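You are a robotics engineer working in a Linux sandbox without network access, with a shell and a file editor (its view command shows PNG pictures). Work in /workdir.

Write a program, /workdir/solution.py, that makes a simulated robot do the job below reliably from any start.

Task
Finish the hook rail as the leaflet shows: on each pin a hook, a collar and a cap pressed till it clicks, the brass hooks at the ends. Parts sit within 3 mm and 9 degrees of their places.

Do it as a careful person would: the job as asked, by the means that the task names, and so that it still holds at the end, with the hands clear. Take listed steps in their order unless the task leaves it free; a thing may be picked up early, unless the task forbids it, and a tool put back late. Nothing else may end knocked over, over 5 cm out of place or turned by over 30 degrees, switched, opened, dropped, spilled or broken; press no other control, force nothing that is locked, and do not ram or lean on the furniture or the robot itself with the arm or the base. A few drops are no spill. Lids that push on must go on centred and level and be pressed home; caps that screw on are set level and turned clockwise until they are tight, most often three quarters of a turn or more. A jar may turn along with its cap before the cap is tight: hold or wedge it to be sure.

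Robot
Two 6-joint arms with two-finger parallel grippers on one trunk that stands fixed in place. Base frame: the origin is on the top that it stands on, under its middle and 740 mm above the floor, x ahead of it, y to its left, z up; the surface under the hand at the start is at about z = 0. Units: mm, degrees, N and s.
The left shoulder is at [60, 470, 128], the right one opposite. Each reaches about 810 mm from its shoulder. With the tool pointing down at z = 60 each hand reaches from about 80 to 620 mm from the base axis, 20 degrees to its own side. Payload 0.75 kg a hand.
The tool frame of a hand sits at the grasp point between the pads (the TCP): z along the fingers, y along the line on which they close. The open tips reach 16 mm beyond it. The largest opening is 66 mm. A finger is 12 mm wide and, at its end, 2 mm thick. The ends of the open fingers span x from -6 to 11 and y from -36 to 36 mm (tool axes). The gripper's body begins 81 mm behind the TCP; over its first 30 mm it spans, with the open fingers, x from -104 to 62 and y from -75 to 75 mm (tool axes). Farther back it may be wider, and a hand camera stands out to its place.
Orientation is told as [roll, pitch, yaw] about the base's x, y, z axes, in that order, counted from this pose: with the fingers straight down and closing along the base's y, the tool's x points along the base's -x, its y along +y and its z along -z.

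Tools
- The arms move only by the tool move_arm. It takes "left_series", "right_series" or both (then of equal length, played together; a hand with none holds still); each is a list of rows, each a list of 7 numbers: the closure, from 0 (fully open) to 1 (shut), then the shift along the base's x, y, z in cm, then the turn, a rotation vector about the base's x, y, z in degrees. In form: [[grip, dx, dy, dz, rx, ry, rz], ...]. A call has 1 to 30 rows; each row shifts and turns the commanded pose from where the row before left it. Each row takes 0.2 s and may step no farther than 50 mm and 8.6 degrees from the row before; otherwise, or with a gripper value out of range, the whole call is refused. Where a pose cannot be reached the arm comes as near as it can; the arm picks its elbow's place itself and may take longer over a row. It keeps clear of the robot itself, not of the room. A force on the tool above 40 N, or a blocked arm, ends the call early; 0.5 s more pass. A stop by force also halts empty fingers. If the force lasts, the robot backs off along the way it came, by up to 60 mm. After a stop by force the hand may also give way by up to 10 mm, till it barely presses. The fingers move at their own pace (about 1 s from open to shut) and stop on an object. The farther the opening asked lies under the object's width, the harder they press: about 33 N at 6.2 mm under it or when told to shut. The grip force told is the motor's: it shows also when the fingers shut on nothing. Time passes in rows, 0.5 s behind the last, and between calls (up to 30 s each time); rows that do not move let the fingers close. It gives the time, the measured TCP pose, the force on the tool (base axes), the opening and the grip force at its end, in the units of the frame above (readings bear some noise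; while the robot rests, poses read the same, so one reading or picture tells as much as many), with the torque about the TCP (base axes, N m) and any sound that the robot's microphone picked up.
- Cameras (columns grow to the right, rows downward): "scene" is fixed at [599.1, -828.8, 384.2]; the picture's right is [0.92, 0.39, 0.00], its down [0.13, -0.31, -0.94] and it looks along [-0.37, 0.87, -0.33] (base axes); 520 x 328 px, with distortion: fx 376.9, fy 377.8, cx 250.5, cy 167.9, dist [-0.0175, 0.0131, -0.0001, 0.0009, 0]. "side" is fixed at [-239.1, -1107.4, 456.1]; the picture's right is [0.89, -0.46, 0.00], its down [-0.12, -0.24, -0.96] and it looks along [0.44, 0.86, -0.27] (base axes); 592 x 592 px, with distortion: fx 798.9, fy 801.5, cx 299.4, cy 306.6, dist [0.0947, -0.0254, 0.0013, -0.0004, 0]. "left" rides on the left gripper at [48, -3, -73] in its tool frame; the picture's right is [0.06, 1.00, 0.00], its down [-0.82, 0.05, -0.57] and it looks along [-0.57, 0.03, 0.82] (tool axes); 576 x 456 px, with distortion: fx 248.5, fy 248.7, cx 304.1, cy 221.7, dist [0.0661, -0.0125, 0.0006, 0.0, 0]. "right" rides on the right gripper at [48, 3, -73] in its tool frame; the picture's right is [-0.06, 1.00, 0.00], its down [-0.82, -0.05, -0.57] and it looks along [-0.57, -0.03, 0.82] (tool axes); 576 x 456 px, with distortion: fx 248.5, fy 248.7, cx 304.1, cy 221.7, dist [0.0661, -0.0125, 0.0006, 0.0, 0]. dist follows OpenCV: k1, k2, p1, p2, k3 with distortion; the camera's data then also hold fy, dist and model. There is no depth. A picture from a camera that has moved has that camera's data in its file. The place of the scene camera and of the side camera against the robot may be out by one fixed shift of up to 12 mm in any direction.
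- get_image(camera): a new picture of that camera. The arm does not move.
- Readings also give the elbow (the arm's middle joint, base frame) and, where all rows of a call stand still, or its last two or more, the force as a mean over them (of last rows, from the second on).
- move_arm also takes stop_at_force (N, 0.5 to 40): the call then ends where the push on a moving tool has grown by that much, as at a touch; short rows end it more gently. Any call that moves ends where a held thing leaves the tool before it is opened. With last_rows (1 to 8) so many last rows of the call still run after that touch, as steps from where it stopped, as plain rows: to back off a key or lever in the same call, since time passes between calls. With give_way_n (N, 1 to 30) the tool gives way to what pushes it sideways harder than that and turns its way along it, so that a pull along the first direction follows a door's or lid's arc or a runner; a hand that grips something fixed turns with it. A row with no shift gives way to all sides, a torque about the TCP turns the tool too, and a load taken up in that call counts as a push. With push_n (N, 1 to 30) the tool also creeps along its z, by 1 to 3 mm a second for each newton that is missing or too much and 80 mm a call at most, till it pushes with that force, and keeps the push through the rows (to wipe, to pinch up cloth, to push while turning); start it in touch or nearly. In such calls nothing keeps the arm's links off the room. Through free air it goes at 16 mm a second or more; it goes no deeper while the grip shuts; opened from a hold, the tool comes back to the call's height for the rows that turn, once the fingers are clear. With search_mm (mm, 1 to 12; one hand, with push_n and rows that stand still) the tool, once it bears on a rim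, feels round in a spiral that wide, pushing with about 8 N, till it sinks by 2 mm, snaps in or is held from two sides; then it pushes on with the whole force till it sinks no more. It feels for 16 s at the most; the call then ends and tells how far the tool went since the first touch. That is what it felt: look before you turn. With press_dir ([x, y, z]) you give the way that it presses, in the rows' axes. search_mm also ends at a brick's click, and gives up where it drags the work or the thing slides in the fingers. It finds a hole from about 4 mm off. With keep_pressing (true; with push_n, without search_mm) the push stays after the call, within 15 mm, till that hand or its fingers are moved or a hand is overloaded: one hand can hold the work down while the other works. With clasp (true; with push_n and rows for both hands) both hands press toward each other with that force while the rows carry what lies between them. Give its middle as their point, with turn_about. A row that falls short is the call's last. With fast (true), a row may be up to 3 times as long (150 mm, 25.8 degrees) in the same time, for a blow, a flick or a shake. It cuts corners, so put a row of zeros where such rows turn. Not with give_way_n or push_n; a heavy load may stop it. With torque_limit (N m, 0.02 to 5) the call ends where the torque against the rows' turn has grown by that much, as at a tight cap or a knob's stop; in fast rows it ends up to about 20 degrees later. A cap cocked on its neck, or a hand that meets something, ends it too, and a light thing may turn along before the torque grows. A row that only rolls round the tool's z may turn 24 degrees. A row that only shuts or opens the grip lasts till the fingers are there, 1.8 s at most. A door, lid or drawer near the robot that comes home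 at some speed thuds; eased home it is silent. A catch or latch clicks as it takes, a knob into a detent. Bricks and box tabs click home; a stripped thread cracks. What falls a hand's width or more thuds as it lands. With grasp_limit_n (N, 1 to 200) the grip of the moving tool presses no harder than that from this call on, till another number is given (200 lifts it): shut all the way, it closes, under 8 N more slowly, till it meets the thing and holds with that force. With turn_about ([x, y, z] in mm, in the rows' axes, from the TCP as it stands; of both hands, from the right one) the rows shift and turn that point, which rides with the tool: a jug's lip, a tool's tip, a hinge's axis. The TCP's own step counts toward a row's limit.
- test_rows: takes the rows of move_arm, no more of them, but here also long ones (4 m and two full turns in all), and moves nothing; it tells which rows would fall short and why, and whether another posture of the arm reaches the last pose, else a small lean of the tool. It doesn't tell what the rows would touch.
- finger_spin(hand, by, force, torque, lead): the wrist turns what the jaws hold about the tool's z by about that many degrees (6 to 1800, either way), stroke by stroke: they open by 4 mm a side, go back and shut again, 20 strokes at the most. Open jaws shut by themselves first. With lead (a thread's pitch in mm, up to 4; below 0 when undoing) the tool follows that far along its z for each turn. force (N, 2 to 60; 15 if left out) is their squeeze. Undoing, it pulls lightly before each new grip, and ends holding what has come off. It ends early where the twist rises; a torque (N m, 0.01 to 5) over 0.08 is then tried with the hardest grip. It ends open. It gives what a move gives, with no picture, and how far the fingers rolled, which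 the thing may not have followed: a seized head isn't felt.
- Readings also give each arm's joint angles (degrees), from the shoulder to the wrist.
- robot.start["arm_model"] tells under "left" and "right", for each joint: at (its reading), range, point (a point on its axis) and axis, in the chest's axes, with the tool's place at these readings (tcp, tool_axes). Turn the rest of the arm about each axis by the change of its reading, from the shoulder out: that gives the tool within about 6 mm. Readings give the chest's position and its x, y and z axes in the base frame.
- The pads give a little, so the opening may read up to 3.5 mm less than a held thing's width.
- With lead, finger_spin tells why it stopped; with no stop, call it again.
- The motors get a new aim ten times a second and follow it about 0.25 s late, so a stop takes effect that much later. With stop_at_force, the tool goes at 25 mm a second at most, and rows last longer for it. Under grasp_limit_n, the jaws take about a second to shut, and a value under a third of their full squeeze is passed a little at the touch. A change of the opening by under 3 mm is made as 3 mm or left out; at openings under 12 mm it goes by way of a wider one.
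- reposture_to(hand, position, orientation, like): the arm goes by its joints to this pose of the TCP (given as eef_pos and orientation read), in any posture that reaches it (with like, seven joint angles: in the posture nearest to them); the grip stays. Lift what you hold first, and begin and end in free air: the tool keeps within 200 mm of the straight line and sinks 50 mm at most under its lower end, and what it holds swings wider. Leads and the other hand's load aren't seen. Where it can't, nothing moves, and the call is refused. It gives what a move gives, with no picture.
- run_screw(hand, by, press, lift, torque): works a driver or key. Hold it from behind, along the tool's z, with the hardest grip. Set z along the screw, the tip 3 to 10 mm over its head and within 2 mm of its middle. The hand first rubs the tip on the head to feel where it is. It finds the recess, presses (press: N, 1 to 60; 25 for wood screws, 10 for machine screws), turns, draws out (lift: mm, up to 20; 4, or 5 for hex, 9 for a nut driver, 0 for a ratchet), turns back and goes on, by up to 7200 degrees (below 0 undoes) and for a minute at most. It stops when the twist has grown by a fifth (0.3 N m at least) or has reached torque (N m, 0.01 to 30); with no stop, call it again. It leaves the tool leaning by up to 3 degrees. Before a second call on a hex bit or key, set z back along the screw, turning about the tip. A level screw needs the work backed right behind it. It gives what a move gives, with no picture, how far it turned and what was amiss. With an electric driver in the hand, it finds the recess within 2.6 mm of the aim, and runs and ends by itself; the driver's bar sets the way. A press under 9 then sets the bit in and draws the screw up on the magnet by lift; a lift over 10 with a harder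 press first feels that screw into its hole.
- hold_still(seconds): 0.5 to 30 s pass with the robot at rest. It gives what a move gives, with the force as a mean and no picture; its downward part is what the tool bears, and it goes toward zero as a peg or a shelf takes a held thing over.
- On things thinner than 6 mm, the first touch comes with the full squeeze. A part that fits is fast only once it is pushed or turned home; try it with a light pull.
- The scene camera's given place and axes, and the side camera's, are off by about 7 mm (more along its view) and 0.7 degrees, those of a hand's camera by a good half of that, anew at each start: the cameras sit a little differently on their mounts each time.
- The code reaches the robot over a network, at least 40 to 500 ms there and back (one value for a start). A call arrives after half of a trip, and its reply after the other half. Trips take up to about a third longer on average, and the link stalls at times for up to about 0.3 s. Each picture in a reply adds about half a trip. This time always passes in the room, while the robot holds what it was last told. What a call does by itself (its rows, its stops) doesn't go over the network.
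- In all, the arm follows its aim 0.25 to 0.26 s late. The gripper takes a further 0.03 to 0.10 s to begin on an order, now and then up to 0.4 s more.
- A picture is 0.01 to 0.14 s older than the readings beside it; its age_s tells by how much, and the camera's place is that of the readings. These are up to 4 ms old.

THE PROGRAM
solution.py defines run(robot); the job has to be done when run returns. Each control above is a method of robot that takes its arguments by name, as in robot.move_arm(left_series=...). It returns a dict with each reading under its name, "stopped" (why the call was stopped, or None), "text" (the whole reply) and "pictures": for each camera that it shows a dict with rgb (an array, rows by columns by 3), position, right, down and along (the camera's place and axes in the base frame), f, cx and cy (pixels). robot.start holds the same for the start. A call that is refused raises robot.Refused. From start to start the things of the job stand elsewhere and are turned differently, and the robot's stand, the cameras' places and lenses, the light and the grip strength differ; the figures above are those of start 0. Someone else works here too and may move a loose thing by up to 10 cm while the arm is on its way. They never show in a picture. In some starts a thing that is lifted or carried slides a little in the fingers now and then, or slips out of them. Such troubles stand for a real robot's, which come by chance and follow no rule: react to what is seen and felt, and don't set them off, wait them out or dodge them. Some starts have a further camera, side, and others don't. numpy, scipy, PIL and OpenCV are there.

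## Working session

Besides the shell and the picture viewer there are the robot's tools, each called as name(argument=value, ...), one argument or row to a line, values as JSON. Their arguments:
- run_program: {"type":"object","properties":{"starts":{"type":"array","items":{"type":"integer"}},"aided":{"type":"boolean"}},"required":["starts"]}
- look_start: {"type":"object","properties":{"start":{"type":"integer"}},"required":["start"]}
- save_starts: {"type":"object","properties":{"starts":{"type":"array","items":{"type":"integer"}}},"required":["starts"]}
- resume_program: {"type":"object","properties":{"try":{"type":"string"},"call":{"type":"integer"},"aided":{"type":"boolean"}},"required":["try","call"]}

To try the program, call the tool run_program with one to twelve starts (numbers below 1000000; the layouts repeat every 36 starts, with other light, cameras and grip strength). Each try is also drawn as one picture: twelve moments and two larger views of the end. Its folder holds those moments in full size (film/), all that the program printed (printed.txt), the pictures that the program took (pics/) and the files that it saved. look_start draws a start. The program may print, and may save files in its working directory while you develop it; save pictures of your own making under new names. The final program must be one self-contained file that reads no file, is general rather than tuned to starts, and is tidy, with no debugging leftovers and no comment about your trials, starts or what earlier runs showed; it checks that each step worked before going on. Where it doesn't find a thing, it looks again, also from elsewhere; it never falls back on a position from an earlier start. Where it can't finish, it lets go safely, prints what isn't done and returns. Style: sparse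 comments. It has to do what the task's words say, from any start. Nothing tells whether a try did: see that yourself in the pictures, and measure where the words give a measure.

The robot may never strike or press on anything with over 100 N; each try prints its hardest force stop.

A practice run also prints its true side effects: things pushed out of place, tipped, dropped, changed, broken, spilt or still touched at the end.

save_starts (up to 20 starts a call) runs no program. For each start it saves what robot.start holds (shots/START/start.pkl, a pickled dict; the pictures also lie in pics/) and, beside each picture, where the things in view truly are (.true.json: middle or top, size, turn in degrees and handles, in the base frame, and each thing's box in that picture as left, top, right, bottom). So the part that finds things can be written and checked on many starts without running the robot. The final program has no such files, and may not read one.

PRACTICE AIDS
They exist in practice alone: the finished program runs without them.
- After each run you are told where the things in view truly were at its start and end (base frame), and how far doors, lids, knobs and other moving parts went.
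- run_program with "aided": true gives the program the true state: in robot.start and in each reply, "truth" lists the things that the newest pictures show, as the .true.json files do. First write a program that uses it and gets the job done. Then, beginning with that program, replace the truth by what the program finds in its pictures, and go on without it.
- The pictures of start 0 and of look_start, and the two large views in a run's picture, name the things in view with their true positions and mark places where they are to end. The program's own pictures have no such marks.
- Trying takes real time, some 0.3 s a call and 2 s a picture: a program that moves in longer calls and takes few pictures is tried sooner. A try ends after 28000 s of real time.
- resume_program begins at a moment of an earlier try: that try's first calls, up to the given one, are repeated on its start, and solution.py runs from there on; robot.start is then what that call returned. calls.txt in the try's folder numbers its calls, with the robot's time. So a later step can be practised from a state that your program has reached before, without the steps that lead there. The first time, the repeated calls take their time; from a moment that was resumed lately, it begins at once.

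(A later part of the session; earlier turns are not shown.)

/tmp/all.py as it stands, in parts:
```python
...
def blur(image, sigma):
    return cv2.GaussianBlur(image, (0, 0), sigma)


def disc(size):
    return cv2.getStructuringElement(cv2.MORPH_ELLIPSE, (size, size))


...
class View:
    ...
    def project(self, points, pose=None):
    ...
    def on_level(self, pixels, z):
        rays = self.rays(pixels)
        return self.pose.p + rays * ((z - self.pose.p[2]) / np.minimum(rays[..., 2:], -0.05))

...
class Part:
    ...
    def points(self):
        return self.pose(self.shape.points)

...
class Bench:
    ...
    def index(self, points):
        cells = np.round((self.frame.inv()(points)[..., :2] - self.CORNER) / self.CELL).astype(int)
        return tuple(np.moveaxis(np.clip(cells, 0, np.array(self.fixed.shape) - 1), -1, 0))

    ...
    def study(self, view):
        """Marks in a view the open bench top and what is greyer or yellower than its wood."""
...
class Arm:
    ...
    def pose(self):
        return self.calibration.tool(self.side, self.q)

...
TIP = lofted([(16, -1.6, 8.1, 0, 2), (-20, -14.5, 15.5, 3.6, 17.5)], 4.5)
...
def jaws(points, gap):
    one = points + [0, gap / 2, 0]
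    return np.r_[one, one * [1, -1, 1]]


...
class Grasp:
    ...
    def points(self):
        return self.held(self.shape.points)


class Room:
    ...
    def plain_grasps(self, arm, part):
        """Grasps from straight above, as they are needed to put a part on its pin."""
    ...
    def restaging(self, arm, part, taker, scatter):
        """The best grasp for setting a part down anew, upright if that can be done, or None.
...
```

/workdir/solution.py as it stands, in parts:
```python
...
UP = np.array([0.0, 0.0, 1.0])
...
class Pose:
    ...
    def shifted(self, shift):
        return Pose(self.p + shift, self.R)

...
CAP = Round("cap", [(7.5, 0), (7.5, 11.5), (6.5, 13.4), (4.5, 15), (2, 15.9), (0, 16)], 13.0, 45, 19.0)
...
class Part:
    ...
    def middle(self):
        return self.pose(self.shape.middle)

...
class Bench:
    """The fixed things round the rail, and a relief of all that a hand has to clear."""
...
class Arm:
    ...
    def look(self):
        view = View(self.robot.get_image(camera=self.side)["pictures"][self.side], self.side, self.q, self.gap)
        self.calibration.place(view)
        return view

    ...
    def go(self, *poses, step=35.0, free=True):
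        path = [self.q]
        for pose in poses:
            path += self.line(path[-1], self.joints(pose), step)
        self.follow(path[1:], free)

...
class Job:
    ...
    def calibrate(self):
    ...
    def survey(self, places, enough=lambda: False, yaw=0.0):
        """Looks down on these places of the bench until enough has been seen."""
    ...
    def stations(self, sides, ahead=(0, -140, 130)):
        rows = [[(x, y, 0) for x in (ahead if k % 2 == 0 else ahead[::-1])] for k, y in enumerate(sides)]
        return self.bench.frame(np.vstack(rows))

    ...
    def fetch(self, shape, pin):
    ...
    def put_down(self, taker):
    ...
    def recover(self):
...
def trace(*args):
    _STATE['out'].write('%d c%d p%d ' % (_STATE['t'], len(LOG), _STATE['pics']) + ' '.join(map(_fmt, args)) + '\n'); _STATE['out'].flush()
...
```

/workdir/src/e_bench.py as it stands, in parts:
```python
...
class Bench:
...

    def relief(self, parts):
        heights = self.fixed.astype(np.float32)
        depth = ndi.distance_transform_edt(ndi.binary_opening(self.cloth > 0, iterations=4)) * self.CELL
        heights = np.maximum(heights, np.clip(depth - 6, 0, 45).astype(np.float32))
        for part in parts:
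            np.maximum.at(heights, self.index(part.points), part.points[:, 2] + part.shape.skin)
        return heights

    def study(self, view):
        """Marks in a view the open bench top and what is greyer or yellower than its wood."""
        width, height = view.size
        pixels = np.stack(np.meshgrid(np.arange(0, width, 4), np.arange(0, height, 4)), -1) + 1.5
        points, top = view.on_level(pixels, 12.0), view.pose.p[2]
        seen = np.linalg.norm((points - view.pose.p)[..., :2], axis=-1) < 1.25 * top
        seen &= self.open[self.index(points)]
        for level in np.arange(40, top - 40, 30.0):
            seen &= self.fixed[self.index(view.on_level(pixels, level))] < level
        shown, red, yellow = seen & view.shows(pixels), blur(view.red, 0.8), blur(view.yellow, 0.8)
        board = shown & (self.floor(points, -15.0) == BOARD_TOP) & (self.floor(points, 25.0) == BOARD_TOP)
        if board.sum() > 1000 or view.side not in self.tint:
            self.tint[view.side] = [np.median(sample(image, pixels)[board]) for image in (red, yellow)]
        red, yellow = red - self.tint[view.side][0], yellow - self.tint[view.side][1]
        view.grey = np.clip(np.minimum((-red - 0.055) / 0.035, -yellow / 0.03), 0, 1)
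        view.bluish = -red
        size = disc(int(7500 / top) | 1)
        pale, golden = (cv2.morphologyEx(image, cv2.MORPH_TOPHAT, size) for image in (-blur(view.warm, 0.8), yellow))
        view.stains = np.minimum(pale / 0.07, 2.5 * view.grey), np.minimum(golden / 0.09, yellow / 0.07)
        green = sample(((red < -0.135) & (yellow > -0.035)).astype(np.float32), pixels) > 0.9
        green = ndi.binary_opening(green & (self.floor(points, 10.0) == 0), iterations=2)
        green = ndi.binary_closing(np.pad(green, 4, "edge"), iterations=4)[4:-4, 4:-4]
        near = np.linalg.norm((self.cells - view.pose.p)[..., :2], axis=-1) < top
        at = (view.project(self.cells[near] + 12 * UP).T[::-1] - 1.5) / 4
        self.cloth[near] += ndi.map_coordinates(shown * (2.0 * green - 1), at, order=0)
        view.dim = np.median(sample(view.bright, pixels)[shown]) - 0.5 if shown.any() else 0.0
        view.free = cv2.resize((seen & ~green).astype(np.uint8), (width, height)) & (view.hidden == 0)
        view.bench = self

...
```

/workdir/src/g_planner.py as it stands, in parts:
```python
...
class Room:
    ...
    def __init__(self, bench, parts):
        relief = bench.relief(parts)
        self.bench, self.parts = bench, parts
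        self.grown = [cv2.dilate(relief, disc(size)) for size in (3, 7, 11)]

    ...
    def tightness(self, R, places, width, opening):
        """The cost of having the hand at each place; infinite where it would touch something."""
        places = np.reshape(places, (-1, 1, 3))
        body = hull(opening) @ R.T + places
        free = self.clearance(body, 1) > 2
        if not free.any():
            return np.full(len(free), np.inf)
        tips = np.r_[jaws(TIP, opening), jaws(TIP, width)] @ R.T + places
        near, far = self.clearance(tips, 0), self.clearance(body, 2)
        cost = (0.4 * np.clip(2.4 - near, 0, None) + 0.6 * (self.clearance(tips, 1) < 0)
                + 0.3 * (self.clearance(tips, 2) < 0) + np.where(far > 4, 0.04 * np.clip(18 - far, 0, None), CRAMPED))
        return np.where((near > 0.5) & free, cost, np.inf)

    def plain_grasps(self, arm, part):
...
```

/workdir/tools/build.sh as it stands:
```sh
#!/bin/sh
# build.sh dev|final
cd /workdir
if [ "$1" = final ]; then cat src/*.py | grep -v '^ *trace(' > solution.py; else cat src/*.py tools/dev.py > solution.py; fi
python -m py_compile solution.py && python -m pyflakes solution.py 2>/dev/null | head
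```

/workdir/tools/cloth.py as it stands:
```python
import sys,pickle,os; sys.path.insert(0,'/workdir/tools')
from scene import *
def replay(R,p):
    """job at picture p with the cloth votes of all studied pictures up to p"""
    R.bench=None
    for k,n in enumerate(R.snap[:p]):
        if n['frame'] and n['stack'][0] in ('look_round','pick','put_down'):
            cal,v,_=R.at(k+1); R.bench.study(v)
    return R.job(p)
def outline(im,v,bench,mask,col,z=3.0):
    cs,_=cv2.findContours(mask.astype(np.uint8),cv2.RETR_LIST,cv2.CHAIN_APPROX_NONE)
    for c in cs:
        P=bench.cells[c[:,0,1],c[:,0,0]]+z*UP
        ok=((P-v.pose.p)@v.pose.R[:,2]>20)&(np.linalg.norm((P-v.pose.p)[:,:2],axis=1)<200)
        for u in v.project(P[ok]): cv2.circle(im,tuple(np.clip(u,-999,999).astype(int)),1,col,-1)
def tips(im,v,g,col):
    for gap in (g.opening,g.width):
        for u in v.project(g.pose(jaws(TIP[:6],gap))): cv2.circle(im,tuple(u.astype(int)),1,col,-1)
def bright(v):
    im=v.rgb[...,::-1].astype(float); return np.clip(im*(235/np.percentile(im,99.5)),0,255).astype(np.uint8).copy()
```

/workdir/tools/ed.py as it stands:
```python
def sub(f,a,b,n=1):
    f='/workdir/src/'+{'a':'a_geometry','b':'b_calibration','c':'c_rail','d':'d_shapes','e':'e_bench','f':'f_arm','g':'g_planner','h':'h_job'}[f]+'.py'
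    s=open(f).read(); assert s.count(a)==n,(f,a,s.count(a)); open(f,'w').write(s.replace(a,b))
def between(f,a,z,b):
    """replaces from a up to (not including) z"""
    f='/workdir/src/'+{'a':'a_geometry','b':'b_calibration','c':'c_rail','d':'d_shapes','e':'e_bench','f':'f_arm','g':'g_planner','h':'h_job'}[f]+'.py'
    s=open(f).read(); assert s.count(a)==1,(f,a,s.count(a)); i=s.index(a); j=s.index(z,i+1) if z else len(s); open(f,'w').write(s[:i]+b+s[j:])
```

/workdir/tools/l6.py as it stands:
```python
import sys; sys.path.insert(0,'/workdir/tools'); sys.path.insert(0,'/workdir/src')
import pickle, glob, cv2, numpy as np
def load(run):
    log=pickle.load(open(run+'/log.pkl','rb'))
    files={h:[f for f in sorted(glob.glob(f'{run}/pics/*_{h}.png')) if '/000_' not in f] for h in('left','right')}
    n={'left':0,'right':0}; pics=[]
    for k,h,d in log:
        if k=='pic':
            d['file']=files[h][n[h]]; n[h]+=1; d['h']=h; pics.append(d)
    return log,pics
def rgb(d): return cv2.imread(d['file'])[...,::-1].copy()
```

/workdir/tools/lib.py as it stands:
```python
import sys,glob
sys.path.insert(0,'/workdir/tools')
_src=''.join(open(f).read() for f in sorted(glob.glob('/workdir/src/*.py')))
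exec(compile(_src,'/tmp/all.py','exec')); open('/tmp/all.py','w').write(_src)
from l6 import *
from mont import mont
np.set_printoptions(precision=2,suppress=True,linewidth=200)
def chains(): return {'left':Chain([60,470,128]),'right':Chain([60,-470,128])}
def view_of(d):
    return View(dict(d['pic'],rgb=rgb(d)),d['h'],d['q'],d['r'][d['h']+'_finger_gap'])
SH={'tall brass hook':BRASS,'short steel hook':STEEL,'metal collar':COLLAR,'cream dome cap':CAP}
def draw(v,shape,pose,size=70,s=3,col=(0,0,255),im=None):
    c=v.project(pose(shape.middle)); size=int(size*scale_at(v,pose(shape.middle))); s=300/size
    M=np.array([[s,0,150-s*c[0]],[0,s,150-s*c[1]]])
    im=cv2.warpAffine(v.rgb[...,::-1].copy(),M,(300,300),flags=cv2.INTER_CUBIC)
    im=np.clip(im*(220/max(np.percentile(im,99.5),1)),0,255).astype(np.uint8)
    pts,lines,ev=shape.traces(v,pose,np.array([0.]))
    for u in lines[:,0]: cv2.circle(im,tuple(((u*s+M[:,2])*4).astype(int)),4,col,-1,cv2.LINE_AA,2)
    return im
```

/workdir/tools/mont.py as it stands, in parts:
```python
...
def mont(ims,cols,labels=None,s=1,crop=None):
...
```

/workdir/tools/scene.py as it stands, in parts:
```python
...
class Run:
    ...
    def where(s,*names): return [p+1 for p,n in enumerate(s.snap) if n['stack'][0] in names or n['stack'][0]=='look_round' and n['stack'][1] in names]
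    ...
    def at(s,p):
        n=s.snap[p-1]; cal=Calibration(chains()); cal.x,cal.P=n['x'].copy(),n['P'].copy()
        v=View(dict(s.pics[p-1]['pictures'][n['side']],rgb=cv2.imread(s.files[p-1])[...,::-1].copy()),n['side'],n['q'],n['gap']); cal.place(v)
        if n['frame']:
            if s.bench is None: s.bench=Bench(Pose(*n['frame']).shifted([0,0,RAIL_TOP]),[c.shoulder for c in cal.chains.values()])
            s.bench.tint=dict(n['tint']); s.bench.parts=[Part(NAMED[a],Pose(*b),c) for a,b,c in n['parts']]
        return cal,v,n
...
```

View /tmp/m.png

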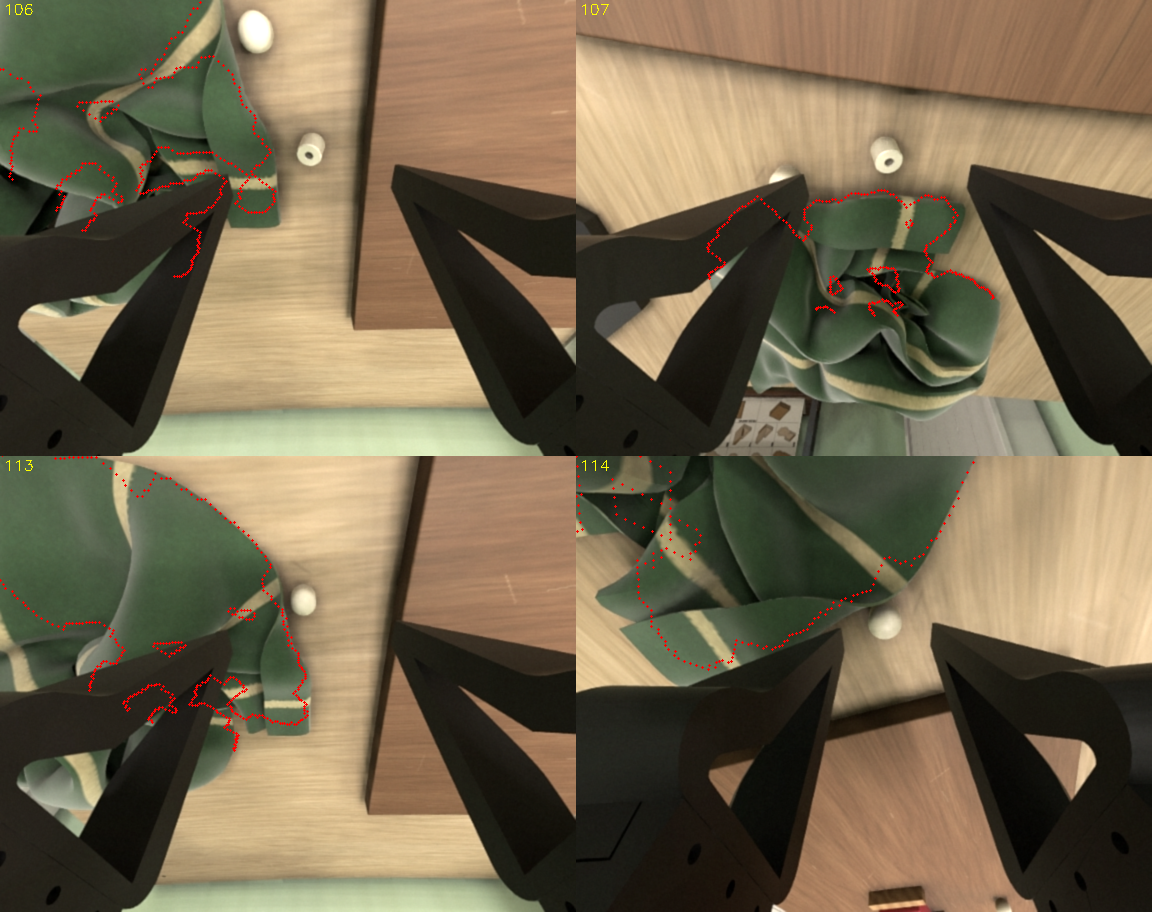

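```bash
cd /workdir; cp -r src /tmp/src_v24; python - <<'E'
import sys; sys.path.insert(0,'tools')
from ed import *
between('e','    def relief(self, parts):','    def study(','''    def cloth_gaps(self):
        """For each cell the distance to the edge of the cloth, below zero on it."""
        covered = ndi.binary_opening(self.cloth > 0, iterations=4)
        covered[-1, -1] = True
        return (ndi.distance_transform_edt(~covered) - ndi.distance_transform_edt(covered)) * self.CELL

    def relief(self, parts, cloth_gaps):
        heights = np.maximum(self.fixed, np.clip(-cloth_gaps - 6, 0, 45)).astype(np.float32)
        for part in parts:
            np.maximum.at(heights, self.index(part.points), part.points[:, 2] + part.shape.skin)
        return heights

''')
sub('g','''        relief = bench.relief(parts)
        self.bench, self.parts = bench, parts
''','''        self.bench, self.parts, self.cloth_gaps = bench, parts, bench.cloth_gaps()
        relief = bench.relief(parts, self.cloth_gaps)
''')
sub('g','''        return np.where((near > 0.5) & free, cost, np.inf)
''','''        fringe = self.cloth_gaps[self.bench.index(tips)] + np.clip(tips[..., 2] - 10, 0, None)
        cost += 0.15 * np.clip(16 - fringe.min(-1), 0, 25)
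        return np.where((near > 0.5) & free, cost, np.inf)
''')
E
tools/build.sh dev
cat > /tmp/t1.py <<'E'
import sys; sys.path.insert(0,'/workdir/tools')
from cloth import *
ims,labs=[],[]
for name,p in (('015_start9',107),('015_start9',113),('015_start18',127),('015_start30',112),('015_start31',111),('015_start18',97)):
    R=Run(name); j,v=replay(R,p); _,_,n=R.at(p+1)
    # the part as identified is in the next snapshot
    parts=j.bench.parts; c=v.on_level(v.size/2 if hasattr(v.size,'shape') else np.array(v.size)/2,8.0)
    line=[l for l in R.trace if f' p{p} inspect' in l][0]; xyz=np.array(line.split('<')[1].split()[2].split(','),float)
    part=min(parts,key=lambda q:np.linalg.norm(q.middle-xyz))
    room=j.room(part); arm=j.arm
    gs=room.plain_grasps(arm,part); g=gs[0] if gs else room.restaging(arm,part,j.arms[0],lambda:0)
    im=bright(v); outline(im,v,j.bench,room.cloth_gaps<0,(0,0,255),12.0)
    if g is not None:
        tips(im,v,g,(255,0,0)); T=g.pose(np.r_[jaws(TIP[:6],g.opening),jaws(TIP[:6],g.width)])
        print(name,p,bool(gs),'open',g.opening,'cost %.2f'%g.cost,'lean %.0f'%np.degrees(np.arccos(-g.pose.R[2,2])),'gap',room.cloth_gaps[j.bench.index(T)].min().round(1),'part gap',room.cloth_gaps[j.bench.index(part.middle)].round(1))
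    u=v.project(part.middle); M=np.array([[2,0,190-2*u[0]],[0,2,190-2*u[1]]]); ims.append(cv2.warpAffine(im,M,(380,380))); labs.append(f'{name[9:]} p{p}')
cv2.imwrite('/tmp/m.png',mont(ims,3,labs,s=1.0))
E
OMP_NUM_THREADS=1 python /tmp/t1.py
```

```text
015_start9 107 False open 31.0 cost 0.26 lean 16 gap 14.4 part gap 26.0
015_start9 113 True open 36.0 cost 1.97 lean 0 gap 10.0 part gap 15.2
015_start18 127 False open 31.0 cost 2.02 lean 30 gap 4.5 part gap 12.6
015_start30 112 False open 24.0 cost 2.89 lean 25 gap 6.3 part gap 16.0
015_start31 111 False open 31.0 cost 1.72 lean 15 gap 50.0 part gap 55.8
015_start18 97 False open 31.0 cost 0.77 lean 25 gap 151.5 part gap 157.5
```

View /tmp/m.png

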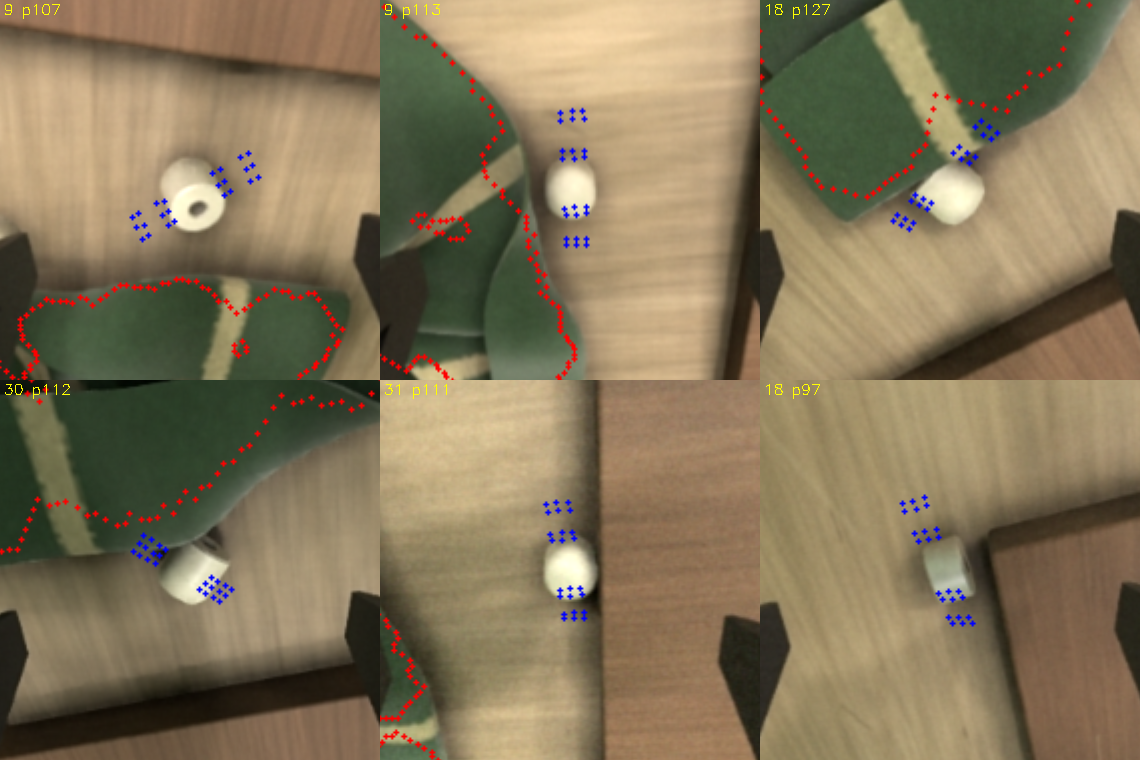

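```bash
cd /workdir; cat > /tmp/t2.py <<'E'
import sys; sys.path.insert(0,'/workdir/tools')
from cloth import *
ims,labs=[],[]
for name,ps,xyz in (('015_start18',(126,127,128),(367,-427,7)),('015_start30',(111,112,113),(326,-424,7))):
    R=Run(name)
    for p in ps:
        j,v=replay(R,p); b=j.bench
        red,yellow=blur(v.red,0.8)-b.tint[v.side][0],blur(v.yellow,0.8)-b.tint[v.side][1]
        g=(red<-0.135)&(yellow>-0.035)
        im=bright(v); e=g&~ndi.binary_erosion(g); im[e]=(0,255,255)
        outline(im,v,b,b.cloth_gaps()<0,(0,0,255),12.0)
        u=v.project(np.array(xyz,float)); M=np.array([[1.6,0,190-1.6*u[0]],[0,1.6,190-1.6*u[1]]]); ims.append(cv2.warpAffine(im,M,(380,380))); labs.append(f'{name[9:]} p{p}')
        print(name,p,(v.pose.p-xyz).round(),b.cloth[b.index(np.array(xyz,float))])
cv2.imwrite('/tmp/m.png',mont(ims,3,labs,s=1.0))
E
OMP_NUM_THREADS=1 python /tmp/t2.py; cat tools/mkexp.py
```

```text
015_start18 126 [-44.  18. 148.] -6.0
015_start18 127 [-28. -39. 127.] -7.0
015_start18 128 [-14.  83.  66.] -7.0
015_start30 111 [-50.   2. 146.] -5.0
015_start30 112 [ -9. -48. 127.] -6.0
015_start30 113 [68. 62. 67.] -6.0
import sys,pickle
name,first,last,side,limit=sys.argv[1],int(sys.argv[2]),int(sys.argv[3]),sys.argv[4],float(sys.argv[5])
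st,LOG=pickle.load(open(f'/workdir/runs/{name}/log.pkl','rb'))
calls=[[[float(v) for v in row] for row in a[side+'_series']] for kind,a,r in LOG[first:last] if kind=='move']
open('/workdir/solution.py','w').write(f'''
CALLS={calls!r}
def run(robot):
    for k,rows in enumerate(CALLS):
        extra=dict(grasp_limit_n={limit}) if k==0 and {limit}<100 else {{}}
        r=robot.move_arm({side}_series=rows,**extra)
        print(k,r["time_s"],r["{side}_finger_gap"],r["{side}_grip_force"],r["stopped"],r.get("heard"))
        if r["stopped"]: break
''')
```

View /tmp/m.png

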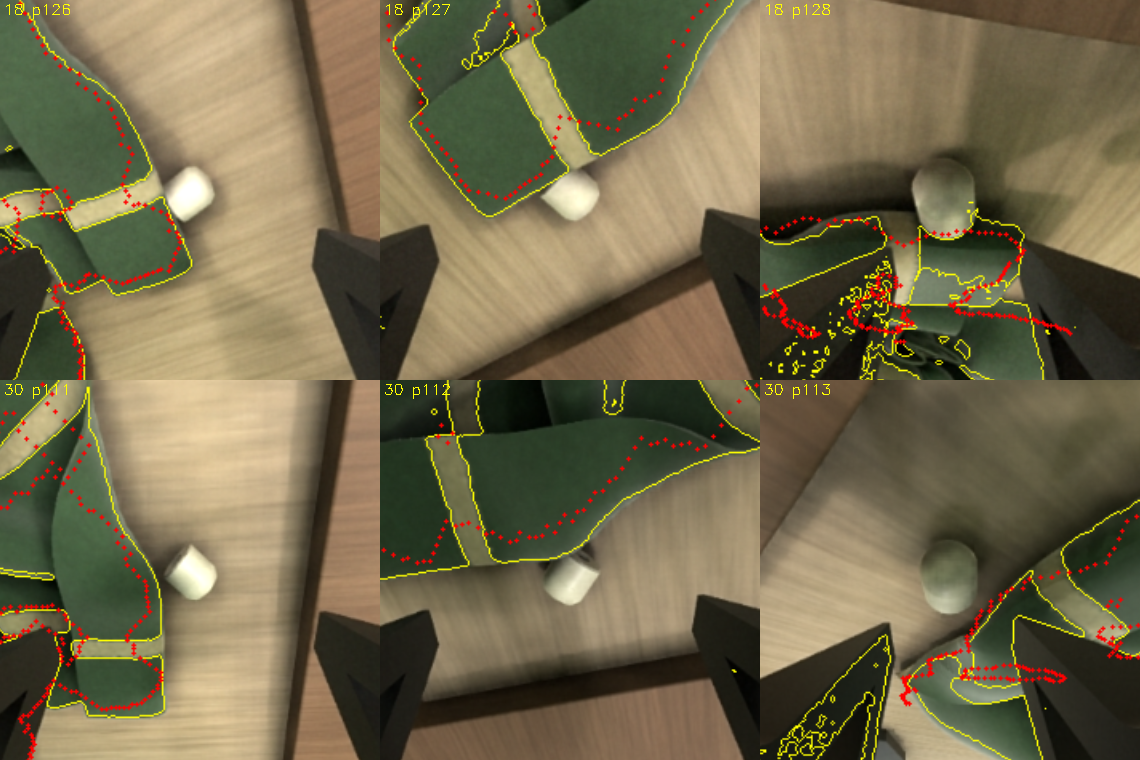

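```bash
cd /workdir; python - <<'E'
import sys; sys.path.insert(0,'tools')
from ed import *
sub('e','''        covered = ndi.binary_opening(self.cloth > 0, iterations=4)
        covered[-1, -1] = True
''','''        covered = ndi.binary_opening(self.cloth > 0, iterations=4).astype(np.uint8)
        covered = cv2.morphologyEx(covered, cv2.MORPH_CLOSE, disc(25)) > 0
        covered[-1, -1] = True
''')
sub('g','''        cost += 0.15 * np.clip(16 - fringe.min(-1), 0, 25)
''','''        cost += 0.3 * np.clip(14 - fringe.min(-1), 0, 18)
''')
E
tools/build.sh dev; time OMP_NUM_THREADS=1 python /tmp/t1.py
```

```text
015_start9 107 False open 31.0 cost 0.19 lean 16 gap 14.4 part gap 26.0
015_start9 113 True open 27.0 cost 2.87 lean 0 gap 12.2 part gap 15.2
015_start18 127 False open 24.0 cost 2.96 lean 20 gap 8.9 part gap 12.6
015_start30 112 False open 24.0 cost 4.09 lean 25 gap 6.0 part gap 16.0
015_start31 111 False open 31.0 cost 1.72 lean 15 gap 50.0 part gap 55.8
015_start18 97 False open 31.0 cost 0.77 lean 25 gap 151.5 part gap 157.5
real	2m59.190s
user	2m58.346s
sys	0m0.853s
```

View /tmp/m.png

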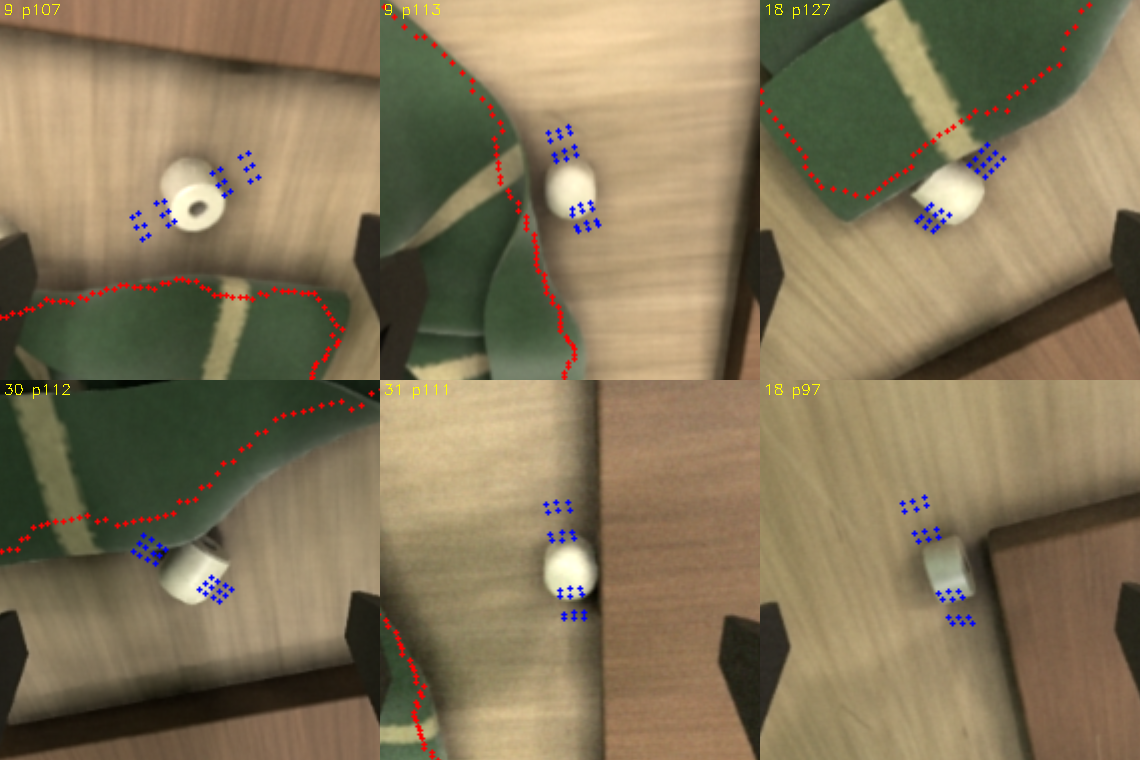

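```bash
cd /workdir; python - <<'E'
import sys; sys.path.insert(0,'tools')
from ed import *
between('e','        covered = ndi.binary_opening(self.cloth > 0','    def relief(','''        covered = ndi.binary_opening(self.cloth > 0, iterations=4).astype(np.uint8)
        covered = cv2.morphologyEx(covered, cv2.MORPH_CLOSE, disc(21))
        outside, inside = (cv2.distanceTransform(mask, cv2.DIST_L2, 5) for mask in (1 - covered, covered))
        return np.minimum(outside - inside, 500) * self.CELL

''')
E
cat > tools/exp_cloth.py <<'E'
def _work(self):
    self.calibrate()
    self.survey(self.stations((-230, -430)))
    trace("survey", *self.bench.parts)
    gaps = self.bench.cloth_gaps()
    near = [p for p in self.bench.parts if p.shape is CAP and p.rank > 0.35 and gaps[self.bench.index(p.middle)] < 45]
    print("caps by the cloth:", len(near))
    for _ in near or [0]:
        troubled = False
        for k in range(5):
            for p in self.bench.parts:
                if p.middle[2] > 17: p.failures = 9
            try:
                if troubled:
                    troubled = False; self.recover()
                if not self.load: self.fetch(CAP, 0)
                self.arm.go(self.arm.pose.shifted(15 * UP), step=4.0); self.arm.look()
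                self.put_down(self.arms[0]); break
            except Trouble as t:
                trace("TROUBLE", t); print("Setback", t); troubled = True
    self.undone = []
Job.work = _work
E
tools/build.sh dev; cat tools/exp_cloth.py >> solution.py; python - <<'E'
import sys; sys.path.insert(0,'/workdir/tools')
from lib import *
b=Bench(Pose([370,0,38]),[np.array([60,470,128.])]); g=b.cloth_gaps(); print(g.min(),g.max(),b.relief([],g).dtype)
E
```

```text
1000.0 1000.0 float32
```

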